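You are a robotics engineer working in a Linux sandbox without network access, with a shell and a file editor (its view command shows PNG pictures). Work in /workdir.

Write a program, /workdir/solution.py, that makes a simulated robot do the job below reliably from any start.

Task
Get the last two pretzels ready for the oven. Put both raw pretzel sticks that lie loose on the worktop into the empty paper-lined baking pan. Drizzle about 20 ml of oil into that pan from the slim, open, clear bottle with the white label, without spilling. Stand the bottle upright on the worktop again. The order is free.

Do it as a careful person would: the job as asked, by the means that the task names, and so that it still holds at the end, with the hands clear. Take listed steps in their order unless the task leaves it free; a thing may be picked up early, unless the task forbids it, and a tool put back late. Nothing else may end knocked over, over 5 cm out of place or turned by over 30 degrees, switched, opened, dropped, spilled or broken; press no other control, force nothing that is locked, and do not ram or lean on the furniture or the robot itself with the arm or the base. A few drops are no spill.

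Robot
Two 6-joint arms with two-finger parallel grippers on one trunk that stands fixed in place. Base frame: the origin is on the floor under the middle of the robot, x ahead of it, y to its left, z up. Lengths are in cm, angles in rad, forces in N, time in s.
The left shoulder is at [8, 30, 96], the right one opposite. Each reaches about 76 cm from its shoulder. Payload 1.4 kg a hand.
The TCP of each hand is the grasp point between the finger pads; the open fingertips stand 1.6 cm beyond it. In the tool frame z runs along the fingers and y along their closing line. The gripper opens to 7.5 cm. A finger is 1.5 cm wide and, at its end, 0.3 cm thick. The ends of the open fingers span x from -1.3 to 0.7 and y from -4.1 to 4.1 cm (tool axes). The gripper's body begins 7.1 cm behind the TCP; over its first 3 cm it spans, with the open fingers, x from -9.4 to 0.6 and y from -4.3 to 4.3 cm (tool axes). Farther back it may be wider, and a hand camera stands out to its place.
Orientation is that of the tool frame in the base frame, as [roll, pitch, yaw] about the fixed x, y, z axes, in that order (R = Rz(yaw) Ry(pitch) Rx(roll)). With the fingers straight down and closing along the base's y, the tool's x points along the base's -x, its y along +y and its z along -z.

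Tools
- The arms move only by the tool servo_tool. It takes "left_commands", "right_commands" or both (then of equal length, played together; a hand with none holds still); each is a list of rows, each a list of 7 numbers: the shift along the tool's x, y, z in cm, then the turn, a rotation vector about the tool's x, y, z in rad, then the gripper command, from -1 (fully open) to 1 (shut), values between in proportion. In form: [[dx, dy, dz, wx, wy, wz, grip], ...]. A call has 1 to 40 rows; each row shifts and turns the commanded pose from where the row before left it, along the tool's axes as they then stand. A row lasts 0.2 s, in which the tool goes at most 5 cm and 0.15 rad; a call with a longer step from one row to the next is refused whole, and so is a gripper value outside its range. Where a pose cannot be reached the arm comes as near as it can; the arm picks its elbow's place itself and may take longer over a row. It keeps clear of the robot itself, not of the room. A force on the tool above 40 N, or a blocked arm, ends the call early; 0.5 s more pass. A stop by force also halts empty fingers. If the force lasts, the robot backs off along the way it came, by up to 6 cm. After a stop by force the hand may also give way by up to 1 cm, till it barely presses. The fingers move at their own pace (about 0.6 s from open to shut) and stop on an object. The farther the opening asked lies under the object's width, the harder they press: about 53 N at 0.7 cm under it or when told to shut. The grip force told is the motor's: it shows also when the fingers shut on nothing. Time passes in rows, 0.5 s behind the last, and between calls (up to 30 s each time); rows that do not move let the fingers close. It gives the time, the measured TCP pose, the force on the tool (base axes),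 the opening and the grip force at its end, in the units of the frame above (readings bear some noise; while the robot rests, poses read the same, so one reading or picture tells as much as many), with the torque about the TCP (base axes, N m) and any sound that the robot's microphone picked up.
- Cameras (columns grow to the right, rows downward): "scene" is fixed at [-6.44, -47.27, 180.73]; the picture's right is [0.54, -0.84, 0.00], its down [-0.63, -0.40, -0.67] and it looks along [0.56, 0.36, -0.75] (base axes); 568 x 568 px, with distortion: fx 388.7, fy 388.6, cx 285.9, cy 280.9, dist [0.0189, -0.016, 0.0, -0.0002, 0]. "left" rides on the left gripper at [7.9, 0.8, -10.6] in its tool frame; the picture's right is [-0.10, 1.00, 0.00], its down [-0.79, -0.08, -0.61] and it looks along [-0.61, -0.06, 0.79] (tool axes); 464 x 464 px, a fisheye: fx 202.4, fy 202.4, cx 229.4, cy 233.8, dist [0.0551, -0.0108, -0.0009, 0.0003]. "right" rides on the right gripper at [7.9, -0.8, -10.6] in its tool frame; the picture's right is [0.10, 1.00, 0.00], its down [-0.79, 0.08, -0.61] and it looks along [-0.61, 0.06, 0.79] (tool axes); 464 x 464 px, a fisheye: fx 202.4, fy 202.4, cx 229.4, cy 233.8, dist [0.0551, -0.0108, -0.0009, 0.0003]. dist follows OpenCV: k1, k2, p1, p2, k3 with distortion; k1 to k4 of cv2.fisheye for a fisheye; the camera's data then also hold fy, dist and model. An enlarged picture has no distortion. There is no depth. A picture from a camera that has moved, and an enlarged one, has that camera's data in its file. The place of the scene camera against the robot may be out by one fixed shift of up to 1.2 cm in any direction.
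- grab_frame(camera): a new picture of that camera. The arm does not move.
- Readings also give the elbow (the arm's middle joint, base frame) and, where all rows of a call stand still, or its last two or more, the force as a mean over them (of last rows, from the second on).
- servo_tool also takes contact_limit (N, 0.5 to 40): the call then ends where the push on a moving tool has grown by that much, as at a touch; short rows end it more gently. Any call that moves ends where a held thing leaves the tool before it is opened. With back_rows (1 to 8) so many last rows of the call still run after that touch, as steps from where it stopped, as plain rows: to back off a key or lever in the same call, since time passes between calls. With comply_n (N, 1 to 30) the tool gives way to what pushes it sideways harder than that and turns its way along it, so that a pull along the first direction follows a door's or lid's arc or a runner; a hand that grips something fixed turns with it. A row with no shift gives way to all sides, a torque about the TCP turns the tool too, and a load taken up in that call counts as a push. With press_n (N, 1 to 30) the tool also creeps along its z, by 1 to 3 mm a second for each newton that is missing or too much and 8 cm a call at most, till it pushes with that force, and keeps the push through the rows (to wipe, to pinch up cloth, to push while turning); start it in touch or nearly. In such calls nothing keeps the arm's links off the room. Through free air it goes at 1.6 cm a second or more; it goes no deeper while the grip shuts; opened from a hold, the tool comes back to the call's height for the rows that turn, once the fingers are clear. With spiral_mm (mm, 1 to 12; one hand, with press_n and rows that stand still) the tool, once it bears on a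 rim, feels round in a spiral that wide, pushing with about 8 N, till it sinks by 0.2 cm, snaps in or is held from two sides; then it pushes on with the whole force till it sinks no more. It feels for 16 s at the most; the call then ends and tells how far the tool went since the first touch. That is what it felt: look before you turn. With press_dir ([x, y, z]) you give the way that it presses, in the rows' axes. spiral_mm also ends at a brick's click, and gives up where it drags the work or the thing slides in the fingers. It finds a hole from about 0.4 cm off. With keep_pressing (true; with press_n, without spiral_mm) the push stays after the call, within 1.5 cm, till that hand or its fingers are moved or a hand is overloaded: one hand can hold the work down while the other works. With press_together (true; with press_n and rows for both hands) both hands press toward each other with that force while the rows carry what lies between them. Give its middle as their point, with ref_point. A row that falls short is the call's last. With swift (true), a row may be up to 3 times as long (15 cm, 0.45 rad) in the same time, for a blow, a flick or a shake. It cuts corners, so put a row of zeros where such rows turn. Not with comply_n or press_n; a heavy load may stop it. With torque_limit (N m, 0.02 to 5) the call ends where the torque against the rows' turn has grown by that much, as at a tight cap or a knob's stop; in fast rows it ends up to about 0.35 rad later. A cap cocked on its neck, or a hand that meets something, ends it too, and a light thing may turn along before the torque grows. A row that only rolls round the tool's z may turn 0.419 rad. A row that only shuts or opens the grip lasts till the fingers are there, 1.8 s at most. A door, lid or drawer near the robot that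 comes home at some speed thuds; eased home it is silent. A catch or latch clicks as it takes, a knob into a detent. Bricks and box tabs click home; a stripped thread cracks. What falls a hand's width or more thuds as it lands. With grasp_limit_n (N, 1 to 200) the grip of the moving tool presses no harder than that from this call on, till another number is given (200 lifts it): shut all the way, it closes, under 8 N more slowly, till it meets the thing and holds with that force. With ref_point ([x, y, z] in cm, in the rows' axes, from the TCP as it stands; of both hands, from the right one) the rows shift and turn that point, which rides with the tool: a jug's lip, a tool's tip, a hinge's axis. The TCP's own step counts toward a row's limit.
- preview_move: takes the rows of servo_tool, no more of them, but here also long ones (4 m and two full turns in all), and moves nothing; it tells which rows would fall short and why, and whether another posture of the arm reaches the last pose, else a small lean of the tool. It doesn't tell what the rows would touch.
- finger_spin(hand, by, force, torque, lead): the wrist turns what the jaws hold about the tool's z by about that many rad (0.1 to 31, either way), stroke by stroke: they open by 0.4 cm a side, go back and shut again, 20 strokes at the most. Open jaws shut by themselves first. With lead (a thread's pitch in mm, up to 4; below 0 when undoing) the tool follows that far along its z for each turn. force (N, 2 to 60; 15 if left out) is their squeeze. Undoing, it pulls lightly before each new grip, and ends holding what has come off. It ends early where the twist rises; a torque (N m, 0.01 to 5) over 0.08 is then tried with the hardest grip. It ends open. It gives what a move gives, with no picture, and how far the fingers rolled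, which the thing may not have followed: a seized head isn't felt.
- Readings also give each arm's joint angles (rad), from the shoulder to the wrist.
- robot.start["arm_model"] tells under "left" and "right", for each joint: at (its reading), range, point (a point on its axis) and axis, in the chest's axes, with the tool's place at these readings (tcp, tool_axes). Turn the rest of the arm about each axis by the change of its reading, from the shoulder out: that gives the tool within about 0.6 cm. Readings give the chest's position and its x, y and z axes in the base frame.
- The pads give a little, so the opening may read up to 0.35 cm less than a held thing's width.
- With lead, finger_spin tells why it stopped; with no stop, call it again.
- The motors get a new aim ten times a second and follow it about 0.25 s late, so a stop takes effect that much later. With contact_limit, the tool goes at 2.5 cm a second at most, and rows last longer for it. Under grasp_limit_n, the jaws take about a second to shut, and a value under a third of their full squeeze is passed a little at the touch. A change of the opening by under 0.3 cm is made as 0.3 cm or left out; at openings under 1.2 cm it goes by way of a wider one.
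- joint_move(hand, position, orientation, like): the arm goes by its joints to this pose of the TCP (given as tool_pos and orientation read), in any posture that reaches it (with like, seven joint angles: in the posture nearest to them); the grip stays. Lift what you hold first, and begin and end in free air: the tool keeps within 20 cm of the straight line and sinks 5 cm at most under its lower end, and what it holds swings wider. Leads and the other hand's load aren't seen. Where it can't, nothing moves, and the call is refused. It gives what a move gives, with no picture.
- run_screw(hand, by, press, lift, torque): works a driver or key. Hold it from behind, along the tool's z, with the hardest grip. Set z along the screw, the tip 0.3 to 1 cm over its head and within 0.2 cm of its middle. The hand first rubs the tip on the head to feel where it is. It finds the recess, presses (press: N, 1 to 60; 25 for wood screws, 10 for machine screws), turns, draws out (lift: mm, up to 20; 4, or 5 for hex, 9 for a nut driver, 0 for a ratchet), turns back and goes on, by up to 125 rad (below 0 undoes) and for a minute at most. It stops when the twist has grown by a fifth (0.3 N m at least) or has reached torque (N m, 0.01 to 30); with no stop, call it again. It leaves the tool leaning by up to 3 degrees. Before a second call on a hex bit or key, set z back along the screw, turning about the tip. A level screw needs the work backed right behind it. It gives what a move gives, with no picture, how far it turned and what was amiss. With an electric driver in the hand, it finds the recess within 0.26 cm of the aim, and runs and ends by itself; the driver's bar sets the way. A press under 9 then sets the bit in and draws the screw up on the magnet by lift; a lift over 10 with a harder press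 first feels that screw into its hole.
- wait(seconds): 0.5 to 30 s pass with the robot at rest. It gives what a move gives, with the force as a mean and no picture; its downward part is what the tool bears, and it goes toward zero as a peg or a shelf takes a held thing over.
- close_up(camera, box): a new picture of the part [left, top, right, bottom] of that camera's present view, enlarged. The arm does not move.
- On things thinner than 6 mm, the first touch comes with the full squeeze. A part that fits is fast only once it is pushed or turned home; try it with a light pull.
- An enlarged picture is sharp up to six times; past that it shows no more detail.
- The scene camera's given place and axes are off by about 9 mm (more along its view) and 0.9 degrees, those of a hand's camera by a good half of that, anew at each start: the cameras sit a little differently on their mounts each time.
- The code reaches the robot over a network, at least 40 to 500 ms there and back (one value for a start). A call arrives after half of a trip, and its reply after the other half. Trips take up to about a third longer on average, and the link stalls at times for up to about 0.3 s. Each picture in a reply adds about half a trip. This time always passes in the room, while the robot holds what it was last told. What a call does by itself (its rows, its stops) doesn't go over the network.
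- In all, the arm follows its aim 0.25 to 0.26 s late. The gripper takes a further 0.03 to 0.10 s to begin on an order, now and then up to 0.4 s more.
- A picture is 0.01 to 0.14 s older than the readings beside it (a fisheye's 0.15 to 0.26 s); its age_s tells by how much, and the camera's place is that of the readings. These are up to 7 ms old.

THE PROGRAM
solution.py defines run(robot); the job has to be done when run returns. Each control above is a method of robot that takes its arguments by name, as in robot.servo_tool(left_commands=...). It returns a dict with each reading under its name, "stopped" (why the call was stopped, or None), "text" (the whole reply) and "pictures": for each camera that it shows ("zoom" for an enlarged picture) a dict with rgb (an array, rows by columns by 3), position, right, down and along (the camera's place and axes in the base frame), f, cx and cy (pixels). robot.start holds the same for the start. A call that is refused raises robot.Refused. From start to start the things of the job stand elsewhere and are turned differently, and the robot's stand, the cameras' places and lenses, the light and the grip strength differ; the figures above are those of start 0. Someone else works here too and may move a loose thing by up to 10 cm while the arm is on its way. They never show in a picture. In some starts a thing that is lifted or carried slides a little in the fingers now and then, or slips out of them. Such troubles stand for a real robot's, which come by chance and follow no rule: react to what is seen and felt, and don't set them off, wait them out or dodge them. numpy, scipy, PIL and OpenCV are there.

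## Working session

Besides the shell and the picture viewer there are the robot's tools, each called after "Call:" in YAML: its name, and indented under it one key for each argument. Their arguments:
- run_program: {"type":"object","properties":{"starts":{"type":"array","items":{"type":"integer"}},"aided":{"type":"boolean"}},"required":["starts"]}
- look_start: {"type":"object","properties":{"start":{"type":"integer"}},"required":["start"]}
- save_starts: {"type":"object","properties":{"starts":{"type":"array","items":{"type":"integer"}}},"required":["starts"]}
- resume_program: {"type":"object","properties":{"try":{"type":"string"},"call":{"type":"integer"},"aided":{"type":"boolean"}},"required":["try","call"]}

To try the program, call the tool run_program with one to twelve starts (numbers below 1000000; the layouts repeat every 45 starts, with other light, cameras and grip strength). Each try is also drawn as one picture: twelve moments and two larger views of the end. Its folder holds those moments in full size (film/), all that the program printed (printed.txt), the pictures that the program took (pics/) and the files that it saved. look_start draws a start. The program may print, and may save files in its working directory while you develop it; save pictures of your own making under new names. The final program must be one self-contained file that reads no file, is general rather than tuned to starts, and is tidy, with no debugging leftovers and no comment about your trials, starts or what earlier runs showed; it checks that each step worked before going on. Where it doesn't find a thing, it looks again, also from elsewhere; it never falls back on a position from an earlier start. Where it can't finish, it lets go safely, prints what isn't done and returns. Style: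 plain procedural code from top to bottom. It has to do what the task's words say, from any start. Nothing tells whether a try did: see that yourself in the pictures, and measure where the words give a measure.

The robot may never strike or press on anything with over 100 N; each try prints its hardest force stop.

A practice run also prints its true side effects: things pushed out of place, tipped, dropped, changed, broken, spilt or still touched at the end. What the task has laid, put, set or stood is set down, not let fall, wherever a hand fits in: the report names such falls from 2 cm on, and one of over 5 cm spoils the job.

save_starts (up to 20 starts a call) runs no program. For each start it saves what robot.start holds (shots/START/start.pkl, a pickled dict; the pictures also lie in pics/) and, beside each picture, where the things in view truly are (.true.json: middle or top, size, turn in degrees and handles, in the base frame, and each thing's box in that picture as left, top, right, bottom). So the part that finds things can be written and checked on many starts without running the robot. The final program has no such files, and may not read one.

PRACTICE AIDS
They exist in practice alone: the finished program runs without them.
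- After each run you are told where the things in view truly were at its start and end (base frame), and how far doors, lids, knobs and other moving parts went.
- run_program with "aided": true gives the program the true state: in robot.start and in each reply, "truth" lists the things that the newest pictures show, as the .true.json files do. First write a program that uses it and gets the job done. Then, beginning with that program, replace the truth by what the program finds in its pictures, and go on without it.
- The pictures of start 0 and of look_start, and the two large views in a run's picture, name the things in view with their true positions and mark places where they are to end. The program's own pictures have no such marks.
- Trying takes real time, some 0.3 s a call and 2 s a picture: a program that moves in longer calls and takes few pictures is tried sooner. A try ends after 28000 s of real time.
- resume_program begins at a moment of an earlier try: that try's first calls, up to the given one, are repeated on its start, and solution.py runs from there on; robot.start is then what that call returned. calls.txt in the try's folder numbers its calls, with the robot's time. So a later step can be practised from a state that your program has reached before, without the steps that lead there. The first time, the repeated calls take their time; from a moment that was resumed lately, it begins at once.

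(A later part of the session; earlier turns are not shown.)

View /tmp/m.png

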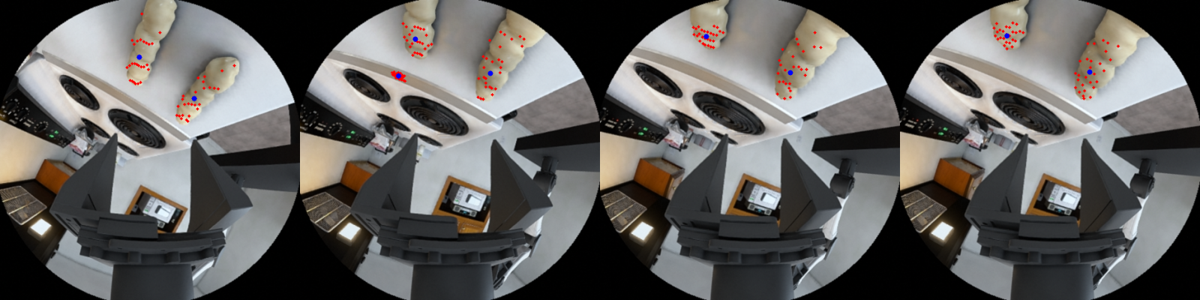

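```bash
cd /workdir; wc -l src/*.py; cat src/f_job.py
```

```text
  231 src/a_geo.py
  232 src/b_vis.py
  268 src/c_bot.py
  208 src/d_plan.py
  127 src/e_move.py
  536 src/f_job.py
 1602 total
# ---------------------------------------------------------------- looking the worktop over

def same_pan(a, b, within):
    twist = wrapped(bearing(a[:3, 0]) - bearing(b[:3, 0]), np.pi)
    return length(a[:3, 3] - b[:3, 3]) < within and abs(twist) < 0.25


def agreed_pan(sightings):
    """The mean pose of the sightings that back each other best, or None."""
    groups = [[(pan, sure) for pan, sure in sightings if sure > 0 and same_pan(pan, first, 9)]
              for first, _ in sightings]
    group = max(groups, key=lambda members: sum(sure for _, sure in members))
    if sum(sure for _, sure in group) < 0.4:
        return None
    pans, weights = np.array([pan for pan, _ in group]), np.array([sure for _, sure in group]) ** 2
    yaw = bearing(weights @ heading(2 * bearing(pans[:, :3, 0]))) / 2
    return pose(np.average(pans[:, :3, 3], axis=0, weights=weights), turn(yaw * UP))


def watch_pan(job, pictures):
    """Follow the pan, and what lies in it, with new pictures; says whether they show it."""
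    sightings = [find_pan(picture, job.pan) for picture in pictures]
    pan = agreed_pan(sightings)
    if pan is None:
        return False
    if same_pan(pan, job.pan, 4.5):
        job.pan = agreed_pan(sightings + [(job.pan, 0.6)])
    else:
        job.laid = [SimpleNamespace(points=stick.points + (pan - job.pan)[:3, 3]) for stick in job.laid]
        job.pan = pan
    return True


def settle_pan(job, pictures):
    """Find the pan afresh, and align the scene camera with what all cameras agree on."""
    sightings = [find_pan(picture) for picture in pictures]
    job.pan = agreed_pan(sightings)
    pan, sure = sightings[-1]
    if job.pan is not None and sure > 0.25 and same_pan(pan, job.pan, 9):
        shift = (pan - job.pan)[:3, 3]
        job.mount["scene"] = job.mount.get("scene", 0) + shift
        pictures[-1]["position"] = pictures[-1]["position"] - shift
    return job.pan is not None


def survey(job, view):
    """Pictures from both lookouts and from the scene camera; notes whether they show the pan."""
    travel(job, {hand: facing_pan(job, hand, offset) for hand, offset in zip(SIDE, VIEWS[view % len(VIEWS)])})
    pictures = [look(job, camera) for camera in ("right", "left", "scene")]
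    for picture in pictures[:2]:
        hand = picture["camera"]
        if hand not in job.mount:
            shift, match = mount_error(picture, tool(job, hand))
            if match > 0.55:
                job.mount[hand] = shift
    job.settled = (job.settled and watch_pan(job, pictures)) or settle_pan(job, pictures)
    return pictures


def check_pan(job, hand):
    """Follow the pan if it has been moved while this hand is busy; one picture will do if it has not."""
    pictures = []
    for camera in (other(hand), "scene", hand):
        pictures.append(look(job, camera))
        pan, sure = find_pan(pictures[-1], job.pan)
        if sure > 0.2 and same_pan(pan, job.pan, 3.5):
            return
    watch_pan(job, pictures)


def lies_in(pan, dough):
    return np.percentile(rim_gap(pan, dough.points), 10) > -2.5


def is_loose_stick(pan, dough):
    return dough.odd < 7.5 and within_reach(dough.middle) and rim_gap(pan, dough.middle) < 3 and not lies_in(pan, dough)


def loose_sticks(job, pictures):
    """The sticks that are yet to be laid, the likeliest first; the scene camera's view corrects the count."""
    views = [find_dough(picture) for picture in pictures]
    inside = [dough for dough in views[-1] if lies_in(job.pan, dough)]
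    area = sum(dough.area for dough in inside)
    count = min(np.digitize(area, (20, 70)), len(job.laid) + len(job.missed))
    if count > len(job.laid):
        job.laid = [SimpleNamespace(points=np.concatenate([dough.points for dough in inside]))] * count
    views = [[dough for dough in view if is_loose_stick(job.pan, dough)] for view in views]
    outside = max(sum(stick.odd < 3 for stick in views[-1]), area < 55)
    del job.laid[max(0, 2 - outside):]

    def doubt(stick):
        return stick.odd + 3 * sum(length(stick.middle - place) < 5 for place in job.missed)

    views = [sorted(sticks, key=doubt)[:2 - len(job.laid)] for sticks in views]
    return max(views, key=lambda sticks: sum(1 / (3 + doubt(stick)) for stick in sticks))


def sight_bottle(job, picture, near):
    """Foot and axis of the bottle that stands near this place, confirmed in an enlarged picture; or None."""
    best, bar = None, 0.45
    for foot, axis, _ in find_bottles(picture, near)[:3]:
        enlarged = look(job, picture["camera"], box_around(picture, foot + 5 * axis, 8))
        foot, axis, match = fit_bottle(enlarged, foot, axis, (0.3, 0.12, 0.05))
        if match > bar:
            best, bar = (foot, axis), match
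        if bar > 0.55:
            break
    return best


def face_bottle(job, place):
    """Turn the nearer hand's camera to the place and note where the bottle stands; says whether it is there."""
    hand = min(SIDE, key=lambda hand: length(place - arm_base(hand)))
    travel(job, {hand: facing(hand, place)})
    picture = look(job, hand)
    found = sight_bottle(job, picture, place)
    if found:
        job.bottle = on_worktop(picture, found[0])
    return found is not None


def locate_bottle(job, pictures):
    """Seek the bottle where it last stood, then wherever the hands' pictures suggest; says whether it is found."""
    if job.bottle is not None and face_bottle(job, job.bottle):
        return True
    found = [(match, on_worktop(picture, foot)) for picture in pictures[:2] for foot, _, match in find_bottles(picture)]
    places = [place for _, place in sorted(found, key=lambda pair: -pair[0]) if within_reach(place, 18)]
    return any(face_bottle(job, place) for place in places[:3])


# ---------------------------------------------------------------- the sticks

def spot_stick(job, picture, place, within):
    """The loose stick that lies nearest to the place, or None."""
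    sticks = [dough for dough in find_dough(picture)
              if is_loose_stick(job.pan, dough) and length(dough.middle - place) < within]
    return min(sticks, key=lambda stick: length(stick.middle - place) + stick.odd / 2, default=None)


def line_up(job, hand, stick, kept):
    """Bring the open fingers close over the stick; gives it, its picture and the poses to take and lay it; or None."""
    for _ in range(5):
        plan = plan_transfer(hand, pinches(hand, stick, job.pan, job.bottle), job.laid + kept, job.pan, job.bottle)
        if plan is None or not travel(job, {hand: raised(hand, plan[0], job.pan, job.bottle)}):
            return None
        take, lay = plan
        near = np.clip(WORKTOP + 14 - carried(take, [[7.9, 0, -10.6]])[0, 2], 4, 10)
        for allowed in (3.0, 2.0):
            picture = look(job, hand)
            seen = spot_stick(job, picture, stick.middle, 16)
            if seen is None:
                return None
            twist = wrapped(seen.angle - stick.angle, np.pi)
            miss = length(seen.middle - stick.middle) + 5 * abs(twist)
            take = pose(seen.middle, turn(twist * UP)) @ shifted(take, -stick.middle)
            stick = seen
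            if miss > allowed or not fits(hand, take, job.pan, job.bottle, 0.05):
                break
            if allowed < 3:
                return stick, picture, take, lay
            over = backed(take, near)
            job.opening[hand] = ASTRIDE
            if not glide(job, hand, over if fits(hand, over, slack=0.05) else raised(hand, take, job.pan, job.bottle)):
                return None
    return None


def feel_worktop(job, hand, take, start, rows):
    """How much higher than expected the fingertips meet the worktop, by the arm's readings."""
    take = backed(take, abs(take[2, 1]) * (job.opening[hand] - BESIDE) / 2)
    if not glide(job, hand, backed(take, start)):
        return np.inf
    touch_down(job, hand, 2, rows, (take - backed(take, 1))[:3, 3])
    return tool(job, hand)[2, 3] - take[2, 3]


def pick_stick(job, hand, stick, picture, take):
    """Set the fingertips on the worktop astride the stick and pinch it gently; gives the arm's sag, or None."""
    glide(job, hand, backed(take, 3.5))
    sag = feel_worktop(job, hand, take, 2.2, 14)
    if sag > 2.6:
        return None
    seen = spot_stick(job, dict(picture, position=picture["position"] - sag * UP), stick.middle, 5) or stick
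    take = shifted(take, seen.middle - stick.middle + sag * UP)
    glide(job, hand, backed(take, 1.2))
    job.opening[hand] = BESIDE
    sag += feel_worktop(job, hand, take, 0.8, 9)
    if sag > 2.6:
        return None
    job.opening[hand] = PINCHED
    for _ in range(2):
        if follow(job, {hand: [shifted(tool(job, hand), 0.1 * UP)] * 9}, grasp_limit_n=DOUGH_GRIP):
            break
    return sag if job.reading[hand + "_opening"] > PINCHED + 0.3 else None


def ferry(job, hand, low):
    """Carry the sagging stick in one move, high over the paper's edge, till it is ready to be laid at this pose."""
    def paths():
        now = tool(job, hand)
        first, last = (raised(hand, place, job.pan, job.bottle, CARRY_HEIGHT) for place in (now, laying(low)))
        return {hand: np.concatenate([straight(now, first), plan_route(hand, first, last, job.pan, job.bottle)])}

    return persist(job, paths)


def carry_stick(job, hand, take, lay, kept):
    """Bring the stick over a free place in the pan, or else back; gives the pose for laying it down."""
    for _ in range(3):
        if not ferry(job, hand, lay):
            break
        pan = job.pan
        check_pan(job, hand)
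        if same_pan(job.pan, pan, 2):
            return lay
        plan = plan_transfer(hand, take[None], job.laid + kept, job.pan, job.bottle)
        if plan is None:
            break
        lay = plan[1]
    ferry(job, hand, take)
    return take


def release_stick(job, hand, low):
    """Open the fingers a little, lift them clear, and shut them gently to wipe off dough that clings to one."""
    set_opening(job, hand, RELEASED, 3, grasp_limit_n=200)
    above = backed(tool(job, hand), 6.5)
    above = raised(hand, above, job.pan, job.bottle, above[2, 3])
    glide(job, hand, above)
    for _ in range(3):
        for opening, rows, force in ((0.0, 10, DOUGH_GRIP), (FULL_OPENING, 3, 200)):
            job.opening[hand] = opening
            follow(job, {hand: [above] * rows}, grasp_limit_n=force)
        if not dough_clings(look(job, hand), tool(job, hand), low[:3, 3]):
            break
    glide(job, hand, raised(hand, low, job.pan, job.bottle))


def put_down(job, hand, low):
    """Lower the stick till it lies, and let go; fingers that have lost it stay above it."""
    if job.reading[hand + "_opening"] < PINCHED + 0.1:
        low = shifted(low, 2.5 * UP)
    glide(job, hand, laying(low))
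    if not follow(job, {hand: timed(lambda share: laying(low, share), 2.0)}):
        glide(job, hand, low, 1.5)
    release_stick(job, hand, low)


def move_stick(job, loose):
    """One try at bringing the first of the loose sticks into the pan."""
    plan = plan_sticks(loose, job.laid, job.pan, job.bottle)
    if plan is None:
        return False
    hand, kept = plan
    make_room(job, hand)
    lined_up = line_up(job, hand, loose[0], kept)
    if lined_up is None:
        return False
    stick, picture, take, lay = lined_up
    sag = pick_stick(job, hand, stick, picture, take)
    if sag is None:
        release_stick(job, hand, take)
        return False
    lay = carry_stick(job, hand, take, lay, kept)
    put_down(job, hand, shifted(lay, (sag + STICK_DROP) * UP))
    laid = [dough for dough in find_dough(look(job, hand))
            if lies_in(job.pan, dough) and stick_gap(lay[:3, 3], [dough]) < 4.5]
    job.laid += laid[:1]
    return bool(laid)


def lay_sticks(job):
    """Bring the sticks in one by one, and look from elsewhere whenever something isn't found or a try fails."""
    view = 0
    for _ in range(12):
        pictures = survey(job, view)
        loose = job.settled and loose_sticks(job, pictures)
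        if len(job.laid) == 2:
            return
        if not loose or not (locate_bottle(job, pictures) or job.bottle is not None or view > 3):
            view += 1
        elif not move_stick(job, loose):
            job.missed.append(loose[0].middle)
            view += 1
        job.opening = dict.fromkeys(SIDE, FULL_OPENING)


# ---------------------------------------------------------------- taking and returning the bottle

def bottle_pose(foot, axis, ahead):
    """The pose of a bottle with this foot and axis, its x turned to what is ahead."""
    y = unit(np.cross(axis, ahead))
    return pose(foot, np.column_stack([np.cross(y, axis), y, axis]))


def track_bottle(job, hold):
    """An enlarged picture of the held bottle's foot, and the bottle's pose or None; notes sliding in the fingers."""
    picture = look(job, hold.hand, hold.box)
    expected = camera_pose(picture) @ np.linalg.inv(camera_pose(hold.seen[0])) @ hold.seen[1]
    bottle, now = follow_label(picture, expected, hold.seen), tool(job, hold.hand)
    if bottle is not None:
        hold.held = np.linalg.inv(now) @ bottle_pose(bottle[:3, 3], bottle[:3, 2], now[:3, 2])
        if bottle is not expected:
            hold.seen = picture, bottle
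    return picture, bottle


def close_in(job, hand, azimuth, dip):
    """Bring the open fingers around the bottle, looking at each step; gives the bottle's pose, or None."""
    grasp, bottle = side_grasp(job.bottle, azimuth, dip), pose(job.bottle, np.eye(3))
    if not travel(job, {hand: stood_off(grasp, STAND_OFF)}):
        return None
    for ahead, allowed in ((6.0, 3.0), (2.5, 1.8), (0.0, 1.2)):
        found = sight_bottle(job, look(job, hand), bottle[:3, 3])
        if found is None:
            job.bottle_seen = False
            break
        bottle = bottle_pose(*found, heading(azimuth))
        aim = bottle @ side_grasp(np.zeros(3), 0.0, dip)
        aim[2, 3] = np.clip(aim[2, 3], grasp[2, 3] - 0.5, grasp[2, 3] + 2)
        job.bottle = np.append(aim[:2, 3], WORKTOP)
        if length((aim - grasp)[:2, 3]) > allowed or not fits(hand, aim, slack=0.06):
            break
        grasp = aim
        if not (glide(job, hand, stood_off(grasp, ahead + 0.5), 2.0) and glide(job, hand, stood_off(grasp, ahead))):
            break
    else:
        return bottle
    back_away(job, hand, grasp)
    return None


def back_away(job, hand, grasp):
    """Draw the open fingers back from the bottle, a little higher, so that the camera clears flat things."""
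    for back in (2.5, 6.0, STAND_OFF):
        if dot((grasp - tool(job, hand))[:3, 3], heading(bearing(grasp[:3, 2]))) < back:
            glide(job, hand, shifted(stood_off(grasp, back), 1.5 * UP), 2.0)


def let_go(job, hand):
    set_opening(job, hand, FULL_OPENING)
    back_away(job, hand, tool(job, hand))


def take_bottle(job):
    """Grip the bottle around its label; gives the hold, or None."""
    for _ in range(4):
        plan = job.bottle_seen and plan_side_grasp(job.bottle, job.pan, job.laid)
        if not plan:
            break
        hand = plan[0]
        make_room(job, hand)
        bottle = close_in(job, *plan)
        if bottle is None:
            continue
        set_opening(job, hand, 0.0, 6, grasp_limit_n=BOTTLE_GRIP)
        if lost_bottle(job):
            let_go(job, hand)
            continue
        box = box_around(look(job, hand), carried(bottle, [1.7 * UP])[0], 4.8)
        picture = look(job, hand, box)
        foot, axis, match = max((fit_bottle(picture, bottle[:3, 3], bottle[:3, 2], gaps, (1, 0, 1.5, 0), lean)
                                 for gaps, lean in (((0.1, 0.04), 0.02), ((0.6, 0.25, 0.1, 0.04), 0.06))),
                                key=lambda fit: fit[2])
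        if match < 0.38:
            let_go(job, hand)
            continue
        home = bottle_pose(foot, axis, tool(job, hand)[:3, 2])
        return SimpleNamespace(hand=hand, box=box, home=home, seen=(picture, home),
                               held=np.linalg.inv(tool(job, hand)) @ home)
    return None


def carry_bottle(job, hold, bottle, height=0.0):
    """Lead the held bottle straight to this pose, or so high above it, and see how it sits in the fingers there."""
    arrived = glide(job, hold.hand, lifted(hold.hand, bottle @ np.linalg.inv(hold.held), height))
    return arrived and not lost_bottle(job) and track_bottle(job, hold)[1] is not None


def stand_bottle(job, hold):
    """Set the bottle down where it stood and let go; says whether it is seen standing."""
    for height in (BOTTLE_LIFT, 2.5, 0.8):
        if not lost_bottle(job):
            carry_bottle(job, hold, hold.home, height)
    if not lost_bottle(job):
        touch_down(job, hold.hand, 3, 10, -UP)
    let_go(job, hold.hand)
    return sight_bottle(job, look(job, hold.hand), hold.home[:3, 3]) is not None


# ---------------------------------------------------------------- pouring

def tilt_of(job, hold):
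    return np.arccos(np.clip((tool(job, hold.hand) @ hold.held)[2, 2], -1, 1)) + hold.misread


def tilting(hold, first, last, twist=0.11):
    """The tool's way that takes the bottle from one tilt to another over the spout's spot."""
    def poses(share):
        return pouring(hold.spout, first + share * (last - first) - hold.misread) @ np.linalg.inv(hold.held)

    return timed(poses, twist=twist)


def tilt_bottle(job, hold, tilt):
    arrived = persist(job, lambda: {hold.hand: tilting(hold, tilt_of(job, hold), tilt)})
    return arrived and not lost_bottle(job)


def pour_portion(job, hold, tilt, rest):
    """Tip the bottle to the tilt for the time of a portion and back to rest, in one move."""
    tipping = tilting(hold, tilt_of(job, hold), tilt, 0.07)
    staying = tipping[-1:].repeat(round(PORTION_TIME / 0.2) - 2, 0)
    path = np.concatenate([tipping, staying, tilting(hold, tilt, rest)])
    return follow(job, {hold.hand: path}) or tilt_bottle(job, hold, rest)


def find_vertical(job, hold):
    """Learn by how much the arm misreads the tilt, which decides the flow; says whether that worked."""
    pictures = []
    for tilt in PLUMB_TILTS:
        if not tilt_bottle(job, hold, tilt):
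            return False
        pictures.append(look(job, hold.hand))
    hold.up, support = plumb_line(pictures)
    axis = (tool(job, hold.hand) @ hold.held)[:3, 2]
    hold.misread = np.arccos(axis @ hold.up) - np.arccos(axis[2])
    return support > 2.5


def read_gauge(job, hold, tilt):
    """What the bottle holds, gauged at this tilt, and the match; or None."""
    if abs(tilt_of(job, hold) - tilt) > 3 * DEG and not tilt_bottle(job, hold, tilt):
        return None
    order(job, "wait", seconds=1.2)
    picture, bottle = track_bottle(job, hold)
    if bottle is None:
        return None
    level, match = oil_level(picture, bottle[:3, 3], bottle[:3, 2], hold.up)
    volume = volume_below(np.arccos(bottle[:3, 2] @ hold.up), level)
    return SimpleNamespace(tilt=tilt, volume=volume, match=match) if match > 0.45 else None


def first_gauges(job, hold):
    """The gaugings before pouring that agree with one another, the clearest first."""
    gauges = [gauge for gauge in (read_gauge(job, hold, tilt) for tilt in GAUGE_TILTS) if gauge]
    gauges = [gauge for gauge in gauges if abs(gauge.volume - np.median([each.volume for each in gauges])) < 8]
    return sorted(gauges, key=lambda gauge: 0.3 * abs(gauge.tilt - 69 * DEG) - min(gauge.match, 0.65))


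def oil_gone(job, hold, gauges):
    """What has left the bottle since those gaugings, read at the same tilt; or None."""
    for first in gauges:
        now = read_gauge(job, hold, first.tilt)
        if now and -6 < first.volume - now.volume < 60:
            return first.volume - now.volume
    return None


def over_pan(job, hold):
    """Whether the spout's spot still lies well within the pan."""
    check_pan(job, hold.hand)
    return rim_gap(job.pan, hold.spout.spot) > 6


def drizzle(job, hold):
    """Pour in ever smaller portions, gauging what is left in the bottle after each and learning how it flows."""
    gauges = find_vertical(job, hold) and first_gauges(job, hold)
    if not gauges:
        return
    flows = guess_flows(np.median([gauge.volume for gauge in gauges]), job.poured)
    for _ in range(16):
        if job.poured > OIL_WANTED - 1 or not over_pan(job, hold):
            break
        tilt = next_tilt(flows)
        if not tilt_bottle(job, hold, tilt - 8 * DEG):
            break
        gone = oil_gone(job, hold, gauges) if pour_portion(job, hold, tilt, gauges[0].tilt) else None
        note_portion(flows, tilt, gone)
        job.poured = flows.poured.mean()
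        if gone is None:
            break


def oil_missing(job):
    return OIL_WANTED - job.poured > 2.5


def use_bottle(job):
    """One try at pouring the oil and standing the bottle back."""
    hold = take_bottle(job)
    if hold is None:
        return
    is_up = carry_bottle(job, hold, hold.home, BOTTLE_LIFT)
    for sides in ((-1, 1), (-1, 1), (1, -1)):
        hold.spout = is_up and oil_missing(job) and plan_spout(hold.hand, hold.held, job.pan, job.laid, sides)
        if not hold.spout:
            break
        hold.spout.spot[2] += np.clip(hold.home[2, 3] - WORKTOP, 0, 2.5)
        hold.misread = 0.0
        if not carry_bottle(job, hold, pouring(hold.spout, np.array(0.0))):
            break
        if over_pan(job, hold):
            drizzle(job, hold)
            tilt_bottle(job, hold, 0.0)
    job.bottle_seen = stand_bottle(job, hold)


def pour_oil(job):
    """Use the bottle till the oil is in the pan and the bottle is seen standing again."""
    for view in range(1, 9):
        job.bottle_seen = locate_bottle(job, survey(job, view))
        if job.bottle_seen and job.settled and oil_missing(job):
            use_bottle(job)
        if job.bottle_seen and not oil_missing(job):
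            return


# ---------------------------------------------------------------- the job

def run(robot):
    job = SimpleNamespace(robot=robot, reading=robot.start, opening=dict.fromkeys(SIDE, FULL_OPENING), mount={},
                          pan=None, settled=False, laid=[], missed=[], bottle=None, bottle_seen=False, poured=0.0)
    job.pan = agreed_pan([find_pan(dict(robot.start["pictures"]["scene"], camera="scene"))])
    rise(job)
    lay_sticks(job)
    pour_oil(job)
    travel(job, {hand: lookout(hand, 0.0) for hand in SIDE})

    print("Sticks laid in the pan: %d. Oil poured: %.1f ml." % (len(job.laid), job.poured))
    if len(job.laid) < 2:
        print("Not done: %d of the two sticks could not be laid in the pan." % (2 - len(job.laid)))
    if oil_missing(job):
        print("Not done: about %.0f ml of oil are still missing." % (OIL_WANTED - job.poured))
    if not job.bottle_seen:
        print("Not done: the bottle was not seen standing upright at the end.")
```

```bash
cd /workdir; cat src/a_geo.py src/b_vis.py
```

```text
"""Lay two raw pretzel sticks in the lined pan, drizzle 20 ml of oil into it, stand the bottle back.

Lengths are in cm, angles in rad, volumes in ml. A pose is a 4 x 4 matrix in the base frame.
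"""
from types import SimpleNamespace

import cv2
import numpy as np
from scipy.spatial.transform import Rotation

UP = np.array([0.0, 0.0, 1.0])
DEG = np.pi / 180

# The things of the job
WORKTOP = 91.8
OIL_WANTED = 20.0
PAPER_HALF = np.array([20.0, 13.5])
PAN_FLOOR_HALF = np.array([17.5, 12.0])
PAPER_EDGE = WORKTOP + 2.0
STICK_HALF = 7.8
STICK_MIDDLE = WORKTOP + 1.3
BOTTLE_RADIUS, BOTTLE_HEIGHT = 3.12, 20.7
LABEL_LOW, LABEL_HIGH = 1.87, 10.4
BORE_AT, BORE = [0.1, 0.62, 12.9, 18.8, 20.7], [2.58, 2.97, 2.97, 1.05, 1.05]

# The arms: swing, shoulder, elbow, wrist pitch, wrist yaw, roll
SIDE = {"left": 1, "right": -1}
UPPER_ARM, FOREARM, WRIST_LINK, ELBOW_OFFSET = 26.4, 25.23, 7.35, 0.24
WRIST_TO_TCP = np.array([4.43, 0.0, 16.78])
JOINT_LOW = np.array([-2.5, -1.536, 0.3, -1.536, -1.536, -2.06])
JOINT_HIGH = np.array([2.5, 2.06, 3.054, 1.536, 1.536, 2.06])
LEAST_BEND, FULL_OPENING = 0.6, 7.5

# The ways of working
VIEWS = np.array([(15, -10), (0, -35), (35, 10), (-15, -55), (55, -20)]) * DEG
HOVER_HEIGHT, CARRY_HEIGHT, STICK_DROP = WORKTOP + 12, WORKTOP + 19.5, 0.8
PINCH_AHEAD, LONG_END = 1.0, 8.4
ASTRIDE, BESIDE, PINCHED, RELEASED = 5.4, 3.4, 0.9, 4.2
DOUGH_GRIP, BOTTLE_GRIP = 2.5, 30
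STAND_OFF, BOTTLE_LIFT = 12.0, 5.5
PLUMB_TILTS, GAUGE_TILTS, MOST_TILT = np.array([62, 75]) * DEG, np.array([80, 74, 68, 62]) * DEG, 104 * DEG
PORTION_TIME, TILT_NOISE = 3.0, 0.2 * DEG


# ---------------------------------------------------------------- geometry

def length(v):
    return np.linalg.norm(v, axis=-1)


def unit(v):
    return v / length(v)[..., None]


def dot(a, b):
    return (a * b).sum(-1)


def along(amount, direction):
    return np.asarray(amount, float)[..., None] * direction


def heading(angle):
    return np.stack([np.cos(angle), np.sin(angle), np.zeros_like(angle)], -1)


def bearing(v):
    return np.arctan2(v[..., 1], v[..., 0])


def wrapped(angle, period=2 * np.pi):
    return (angle + period / 2) % period - period / 2


def combinations(*ranges):
    return [a.ravel() for a in np.meshgrid(*ranges, indexing="ij")]


def turn(vector):
    """Rotation matrices for rotation vectors."""
    return Rotation.from_rotvec(vector.reshape(-1, 3)).as_matrix().reshape(vector.shape + (3,))


def turn_between(a, b):
    """The rotation vector, in the axes of pose a, that leads to pose b."""
    return Rotation.from_matrix(a[:3, :3].T @ b[:3, :3]).as_rotvec()


def pose(place, axes):
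    result = np.zeros(np.broadcast_shapes(place.shape[:-1], axes.shape[:-2]) + (4, 4))
    result[..., :3, :3], result[..., :3, 3], result[..., 3, 3] = axes, place, 1
    return result


def shifted(poses, shift):
    return pose(poses[..., :3, 3] + shift, poses[..., :3, :3])


def carried(poses, points):
    """Where points that ride with the poses lie in the base frame."""
    return poses[..., None, :3, 3] + np.asarray(points, float) @ np.swapaxes(poses[..., :3, :3], -1, -2)


def pointing(azimuth, dip):
    """Tool axes with the fingers dipped below the horizon and closing level."""
    azimuth, dip = np.broadcast_arrays(azimuth, dip)
    z = along(np.cos(dip), heading(azimuth)) - along(np.sin(dip), UP)
    y = heading(azimuth + np.pi / 2)
    return np.stack([np.cross(y, z), y, z], -1)


def in_pan_axes(pan, points):
    return (points - pan[:3, 3]) @ pan[:3, :2]


# ---------------------------------------------------------------- the arms

def arm_base(hand):
    return np.array([6.0, 30.0 * SIDE[hand], 96.0])


def within_reach(points, spare=0):
    return np.minimum(*(length(points - arm_base(hand)) for hand in SIDE)) < 72 + spare


def joints(hand, poses):
    """Joint angles for tool poses; NaN where a pose is out of reach."""
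    wrist = poses[..., :3, 3] - poses[..., :3, :3] @ WRIST_TO_TCP - arm_base(hand)
    x, z = poses[..., :3, 0], poses[..., :3, 2]
    swing = bearing(wrist)
    out = heading(swing)
    yaw = np.arcsin(np.clip(dot(z, np.cross(UP, out)), -1, 1))
    slope = np.arctan2(dot(z, out), z[..., 2]) % (2 * np.pi)
    far = length(wrist[..., :2]) - 2 - WRIST_LINK * np.sin(slope)
    high = wrist[..., 2] - WRIST_LINK * np.cos(slope)
    cosine = (far ** 2 + high ** 2 - UPPER_ARM ** 2 - FOREARM ** 2) / (2 * UPPER_ARM * FOREARM)
    bend = np.arccos(np.where(np.abs(cosine) < 1, cosine, np.nan))
    shoulder = np.arctan2(far, high) - np.arctan2(FOREARM * np.sin(bend), UPPER_ARM + FOREARM * cosine)
    elbow = bend + ELBOW_OFFSET
    unrolled = along(np.cos(slope), out) - along(np.sin(slope), UP)
    roll = np.arctan2(dot(np.cross(unrolled, x), z), dot(unrolled, x))
    return np.stack([swing, shoulder, elbow, slope - shoulder - elbow, yaw, roll], -1)


def kept_bent(hand, poses):
    """The poses, drawn toward the shoulder where the elbow would else come straight and snap through."""
    inward = unit(arm_base(hand) - carried(poses, [-WRIST_TO_TCP]))
    options = shifted(poses[:, None], along(np.arange(0, 8, 0.05), inward))
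    return options[np.arange(len(poses)), (joints(hand, options)[..., 2] > LEAST_BEND).argmax(1)]


def skeleton(hand, angles):
    """Elbow, end of the forearm, wrist and tool pose for joint angles."""
    swing, shoulder, bend, pitch, yaw, roll = np.moveaxis(angles, -1, 0)
    out = heading(swing)

    def link(slope):
        return along(np.sin(slope), out) + along(np.cos(slope), UP)

    slope = shoulder + bend + pitch
    elbow = arm_base(hand) + 2 * out + UPPER_ARM * link(shoulder)
    forearm = elbow + FOREARM * link(shoulder + bend - ELBOW_OFFSET)
    wrist = forearm + WRIST_LINK * link(slope)
    z = along(np.cos(yaw), link(slope)) + along(np.sin(yaw), np.cross(UP, out))
    unrolled = link(slope + np.pi / 2)
    x = along(np.cos(roll), unrolled) + along(np.sin(roll), np.cross(z, unrolled))
    axes = np.stack([x, np.cross(z, x), z], -1)
    return elbow, forearm, wrist, pose(wrist + axes @ WRIST_TO_TCP, axes)


def body_balls(hand, poses):
    """Centres and radii of balls that cover the hand camera, the gripper's body and the arm."""
    elbow, forearm, wrist, _ = skeleton(hand, joints(hand, poses))
    corners = [[x, y, z] for x in (-9.4, 0.6) for y in (-4.3, 4.3) for z in (-7.1, -10.1)]
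    on_hand = carried(poses, [[7.9, 0.8 * SIDE[hand], -10.6], [-4.4, 0, -12]] + corners)
    on_arm = np.stack([wrist, forearm, (2 * forearm + elbow) / 3, (forearm + 2 * elbow) / 3], -2)
    return np.concatenate([on_hand, on_arm], -2), np.array([1.8, 3.6] + [0.4] * 8 + [5, 5, 3.5, 3.5])


def post_gap(points, foot, height):
    """Distance of points from an upright line."""
    return length(points - foot - along(np.clip(points[..., 2] - foot[2], 0, height), UP))


def fits(hand, poses, pan=None, bottle=None, slack=0.1):
    """Whether the arm reaches each pose, clear of the worktop, itself, the pan and the bottle."""
    angles = joints(hand, poses)
    good = ((angles > JOINT_LOW + slack) & (angles < JOINT_HIGH - slack)).all(-1)
    balls, radii = body_balls(hand, poses)
    ground = WORKTOP + 1.0
    if pan is not None:
        over = (np.abs(in_pan_axes(pan, balls)) < PAPER_HALF + radii[:, None] + 2).all(-1)
        ground = np.where(over, PAPER_EDGE + 1.8, ground)
    good &= (balls[..., 2] - radii > ground).all(-1)
    good &= (post_gap(balls[..., :11, :], arm_base(hand), 6) - radii[:11] > 6).all(-1)
    if bottle is not None:
        good &= (post_gap(balls, bottle, BOTTLE_HEIGHT - 3) - radii > BOTTLE_RADIUS + 3).all(-1)
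        good &= post_gap(poses[..., :3, 3], bottle, BOTTLE_HEIGHT - 3) > BOTTLE_RADIUS + 5
    return good


def eased(count):
    return (1 - np.cos(np.pi * np.arange(1, count + 1) / count)) / 2


def timed(curve, step=4.0, twist=0.12):
    """One pose a row along curve(0..1), starting and ending softly."""
    coarse = curve(np.linspace(0, 1, 21))
    pace = max(max(length(b[:3, 3] - a[:3, 3]) / step, length(turn_between(a, b)) / twist)
               for a, b in zip(coarse, coarse[1:]))
    return curve(eased(max(1, int(np.ceil(32 * pace)))))


def straight(a, b, step=4.0):
    shift, twist = b[:3, 3] - a[:3, 3], turn_between(a, b)
    return timed(lambda s: pose(a[:3, 3] + along(s, shift), a[:3, :3] @ turn(along(s, twist))), step)


def swung(hand, a, b):
    """The way from a to b on which all joints turn evenly."""
    first, last = joints(hand, a), joints(hand, b)
    if np.isnan(first + last).any():
        return straight(a, b)
    return timed(lambda s: skeleton(hand, first + along(s, last - first))[3])


def lookout(hand, azimuth):
    """A high, drawn-in pose from which the hand camera overlooks the worktop."""
    return pose(arm_base(hand) + 22 * heading(azimuth) + 23.5 * UP, pointing(azimuth, 40 * DEG))


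# ---------------------------------------------------------------- pictures

def camera_pose(picture):
    axes = np.column_stack([picture["right"], picture["down"], picture["along"]])
    return pose(np.asarray(picture["position"], float), axes)


def project(picture, points):
    """Pixels of base frame points, and whether they fall within the picture."""
    camera = camera_pose(picture)
    x, y, z = np.moveaxis((points - camera[:3, 3]) @ camera[:3, :3], -1, 0)
    k = picture.get("dist")
    if picture.get("model") == "fisheye":
        radius = np.hypot(x, y) + 1e-9
        angle = np.arctan2(radius, z)
        scale = angle * np.polyval([k[3], k[2], k[1], k[0], 1], angle ** 2) / radius
        x, y, seen = x * scale, y * scale, angle < 1.03
    else:
        x, y = x / np.maximum(z, 1e-3), y / np.maximum(z, 1e-3)
        square = x * x + y * y
        seen = (z > 0) & (square < 2)
        if k is not None:
            scale = np.polyval([k[4], k[1], k[0], 1], np.minimum(square, 2))
            x, y = x * scale, y * scale
    pixels = np.stack([picture["f"] * x + picture["cx"], picture.get("fy", picture["f"]) * y + picture["cy"]], -1)
    return pixels, seen & (pixels > 1).all(-1) & (pixels < np.array(picture["rgb"].shape[1::-1]) - 2).all(-1)


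def sample(picture, image, points):
    """The image's values at a table of base frame points, and whether they are in view."""
    pixels, seen = project(picture, points)
    return cv2.remap(image, np.clip(pixels, -1, 4000).astype(np.float32), None, cv2.INTER_LINEAR), seen


def log_colours(picture, blur, erase=0):
    """Log colours, so that differences don't depend on the light; dark print up to erase px is removed."""
    image = np.log(picture["rgb"].astype(np.float32) + 12)
    if erase > 1:
        image = cv2.morphologyEx(image, cv2.MORPH_CLOSE, disc(erase))
    return cv2.GaussianBlur(image, (0, 0), blur)


def disc(size):
    return cv2.getStructuringElement(cv2.MORPH_ELLIPSE, (int(size) | 1,) * 2)


def yellow(colours):
    return (colours[..., 0] + colours[..., 1]) / 2 - colours[..., 2]


def pink(colours):
    """Sets the paper apart from the worktop, in warm light as in cold."""
    return colours[..., 0] - 1.6 * colours[..., 1] + 0.6 * colours[..., 2]


def ground_grid(height, cell):
    x, y = np.meshgrid(np.arange(15, 95, cell), np.arange(-85, 85, cell), indexing="ij")
    return np.dstack([x, y, np.full_like(x, height)])


def worktop_white(picture, image):
    """The log colour of the pale surfaces around the robot."""
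    colours, seen = sample(picture, image, ground_grid(WORKTOP, 2.0)[5:-8])
    colours = colours[seen] if seen.sum() > 20 else image.reshape(-1, 3)
    return np.median(colours[colours[:, 2] >= np.percentile(colours[:, 2], 65)], axis=0)


def search(score, mean, spread, rounds=8, count=300):
    """Climb to the best score by drawing ever closer around the best guesses."""
    random = np.random.default_rng(0)
    mean, cover = np.array(mean, float), np.diag(np.square(spread))
    for _ in range(rounds):
        guesses = random.multivariate_normal(mean, cover, count)
        guesses[0] = mean
        best = guesses[np.argsort(-score(guesses))[:count // 10]]
        cover = 0.25 * cover + 0.375 * ((best - mean).T @ (best - mean) / len(best) + np.cov(best.T))
        mean = best.mean(0)
    return mean, float(score(mean[None])[0])


def straight_edges(picture):
    """The rays to both ends of each straight edge in a fisheye picture, apart from those of the gripper."""
    grey = cv2.cvtColor(np.sqrt(picture["rgb"] * 255.0).astype(np.uint8), cv2.COLOR_RGB2GRAY)
    ends = cv2.createLineSegmentDetector().detect(grey)[0]
    ends = np.reshape([] if ends is None else ends, (-1, 2, 2)) - [picture["cx"], picture["cy"]]
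    flat, angles = ends / [picture["f"], picture["fy"]], np.linspace(0, 1.3, 300)
    angle = np.interp(length(flat), angles * np.polyval([*picture["dist"][::-1], 1], angles ** 2), angles)
    rays = np.dstack([along(np.sin(angle), unit(flat)), np.cos(angle)])
    middle = rays.mean(1)
    keep = (length(rays[:, 0] - rays[:, 1]) > 0.05) & (middle[:, 2] > 0.48)
    keep &= (middle[:, 1] < -0.15) | (np.abs(middle[:, 0]) > 0.62)
    return rays[keep] @ camera_pose(picture)[:3, :3].T


def plumb_line(pictures):
    """The true vertical as a hand's camera sees it, from the room's square edges; and how much edge backs it."""
    a, b = np.moveaxis(np.concatenate([straight_edges(picture) for picture in pictures]), 1, 0)
    size, normal, middle = length(a - b), unit(np.cross(a, b)), unit(a + b)

    def room(g):
        return turn(g * [1, 1, 0]) @ turn(g * UP)

    def score(g, blur):
        axes = room(g)
        off = ((normal @ axes) ** 2 / np.maximum(1 - (middle @ axes) ** 2, 0.05)).min(-1)
        return np.exp(-0.5 * off / (blur ** 2 + (0.0015 / size) ** 2)) @ size

    guesses = np.column_stack(combinations(np.arange(-8, 9, 2), np.arange(-8, 9, 2), np.arange(-44, 45, 2))) * DEG
    guess, _ = search(lambda g: score(g, 0.015), guesses[score(guesses, 0.025).argmax()], [0.03] * 3, 5, 150)
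    guess, support = search(lambda g: score(g, 0.007), guess, [0.01] * 3, 5, 150)
    return room(guess) @ UP, support / len(pictures)


# ---------------------------------------------------------------- finding the pan

def paper_outline(inset):
    """Points along the paper's four sides, in the pan's axes."""
    (a, b), s, t = PAPER_HALF - inset, np.linspace(-17, 17, 10), np.linspace(-10.5, 10.5, 10)
    return np.array([[u, v, 0] for v in (-b, b) for u in s] + [[u, v, 0] for u in (-a, a) for v in t])


def paper_layers(picture):
    """How pink each pixel is, whether it is pale, and whether it may show paper or worktop at all."""
    image = log_colours(picture, 1.5)
    colours = image - worktop_white(picture, image)
    lit = colours.mean(-1) > -0.6
    tint = np.where(lit, np.maximum(yellow(colours), -0.03), 2).astype(np.float32)
    dough = (cv2.morphologyEx(tint, cv2.MORPH_TOPHAT, np.ones((81, 81))) > 0.11) & (tint < 0.45)
    free = cv2.dilate(dough.astype(np.uint8), disc(5)) == 0
    pale = lit & free & (np.abs(yellow(colours)) < 0.27) & (np.abs(pink(colours)) < 0.11)
    return np.dstack([np.clip(pink(colours), -0.1, 0.1), pale, free]).astype(np.float32)


def paper_score(picture, layers, poses, gap):
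    """How well sheets at these poses match an evenly pink patch: in all, and side by side."""
    u, v = combinations(np.linspace(-15, 15, 5), np.linspace(-9, 9, 4))
    face, seen = sample(picture, layers, carried(poses, np.column_stack([u, v, 0 * u])))
    weight = face[..., 1] * seen + 1e-3
    tint = np.average(face[..., 0], 1, weight)[:, None]
    uneven = np.average(np.abs(face[..., 0] - tint), 1, weight)
    foreign = ((face[..., 2] - face[..., 1]) * seen).mean(1)
    inner, seen_in = sample(picture, layers, carried(poses, paper_outline(gap)))
    outer, seen_out = sample(picture, layers, carried(poses, paper_outline(-gap)))
    paper_in, paper_out = (s[..., 1] * (1 + np.tanh((s[..., 0] - tint + 0.016) / 0.012)) / 2 for s in (inner, outer))
    border = paper_in * (outer[..., 1] - paper_out + 0.4 * (outer[..., 2] - outer[..., 1])) * seen_in * seen_out
    wrong = (inner[..., 1] - paper_in) * seen_in + paper_out * seen_out
    sides = (border - 0.4 * wrong).reshape(len(poses), 4, -1).mean(-1)
    return sides.mean(1) - 0.25 * foreign - 8 * uneven, sides


def find_pan(picture, near=None):
    """The pan's pose (x along its length) and how sure that is, from 0 to 1."""
    layers = paper_layers(picture)
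    x, y, yaw = combinations(np.arange(32, 76, 2.5), np.arange(-55, 56, 2.5), np.arange(0, 180, 9) * DEG)
    if near is not None:
        close = np.hypot(x - near[0, 3], y - near[1, 3]) < 15
        close &= np.abs(wrapped(yaw - bearing(near[:3, 0]), np.pi)) < 0.6
        x, y, yaw = x[close], y[close], yaw[close]
    eye = camera_pose(picture)[:3, 3]
    sway = 3 * DEG if picture.get("model") == "fisheye" else 0.7 * DEG

    def placed(g):
        """Sheets at x, y, yaw, as they appear to a camera that is out of level."""
        out_of_level = turn(np.column_stack([g[:, 3], g[:, 4], 0 * g[:, 0]]))
        middle = np.column_stack([g[:, 0], g[:, 1], np.full(len(g), PAPER_EDGE)]) - eye
        return pose(eye + (out_of_level @ middle[..., None])[..., 0], out_of_level @ turn(along(g[:, 2], UP)))

    def score(g, gap):
        return paper_score(picture, layers, placed(g), gap)[0] - 0.01 * dot(g[:, 3:], g[:, 3:]) / sway ** 2

    guesses = np.column_stack([x, y, yaw, 0 * x, 0 * x])
    scores, fits_found = score(guesses, 3.0), []
    for _ in range(3):
        guess = guesses[scores.argmax()]
        scores[(length(guesses[:, :2] - guess[:2]) < 12) & (np.abs(wrapped(yaw - guess[2], np.pi)) < 0.6)] = -9
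        fits_found.append(search(lambda g: score(g, 2.2), guess, [4, 4, 0.1, sway, sway], 7, 200))
    guess, _ = max(fits_found, key=lambda fit: fit[1])
    guess, _ = search(lambda g: score(g, 1.2), guess, [1.5, 1.5, 0.03, sway / 2, sway / 2], 6, 200)
    sure, sides = paper_score(picture, layers, placed(guess[None]), 1.8)
    pinned = min(sides[0, :2].max(), sides[0, 2:].max()) > 0.25
    return pose(np.array([guess[0], guess[1], WORKTOP]), turn(guess[2] * UP)), max(float(sure[0]), 0) * pinned


# ---------------------------------------------------------------- finding the sticks

def find_dough(picture):
    """Dough-coloured patches on the worktop; "odd" tells how unlike a straight stick each is.

    Where the picture's border cuts a patch short, its middle is reckoned from the end that is in view.
    """
    cell = 0.4
    image = log_colours(picture, 0.7)
    grid = ground_grid(STICK_MIDDLE, cell)
    colours, seen = sample(picture, image, grid)
    colours = cv2.GaussianBlur(colours - worktop_white(picture, image).astype(np.float32), (0, 0), 0.8)
    lit = seen & (colours.mean(-1) > -0.8)
    tint = np.where(lit, yellow(colours), 2).astype(np.float32)
    excess = np.where(lit, tint - cv2.morphologyEx(tint, cv2.MORPH_OPEN, disc(9 / cell)), 0)
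    hue = (colours[..., 0] - colours[..., 1]) / np.maximum(colours[..., 1] - colours[..., 2], 0.01)
    dough = (excess > 0.11) & (tint < 0.85) & (hue < 0.75)
    dough = cv2.morphologyEx(dough.astype(np.uint8), cv2.MORPH_OPEN, disc(1.2 / cell))
    count, labels, stats, _ = cv2.connectedComponentsWithStats(dough)
    border, patches = cv2.dilate((~seen).astype(np.uint8), disc(5)) > 0, []
    for label in range(1, count):
        area = stats[label, cv2.CC_STAT_AREA] * cell ** 2
        if not 8 < area < 160:
            continue
        blob = labels == label
        points = grid[blob]
        direction = np.linalg.eigh(np.cov(points.T))[1][:, -1]
        lengthwise = points @ direction
        ends = np.percentile(lengthwise, [0.5, 99.5])
        span = ends[1] - ends[0]
        odd = (((span - 2 * STICK_HALF) / 3) ** 2 + ((area / span - 2.9) / 1.2) ** 2
               + ((np.median(excess[blob]) - 0.19) / 0.055) ** 2 + ((np.median(hue[blob]) - 0.38) / 0.12) ** 2)
        centre, cut = ends.mean(), lengthwise[border[blob]]
        if len(cut):
            centre += np.sign(cut.mean() - centre) * max(0, STICK_HALF - span / 2)
        middle = points[np.abs(lengthwise - np.clip(centre, *ends)) < 2.5].mean(0)
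        patches.append(SimpleNamespace(middle=middle + (centre - middle @ direction) * direction, area=area,
                                       angle=bearing(direction), points=points[::len(points) // 25], odd=odd))
    return patches


def dough_clings(picture, gripper, place):
    """Whether dough reaches from one of the fully open fingertips down toward the place."""
    image = log_colours(picture, 1.0)
    tips = carried(gripper, [[0, -3.5, 1.6], [0, 3.5, 1.6]])
    colours, _ = sample(picture, image, tips[:, None] + along(np.linspace(0.5, 3.5, 12), unit(place - tips)[:, None]))
    return (yellow(colours - worktop_white(picture, image)) > 0.11).mean(1).max() > 0.8
```

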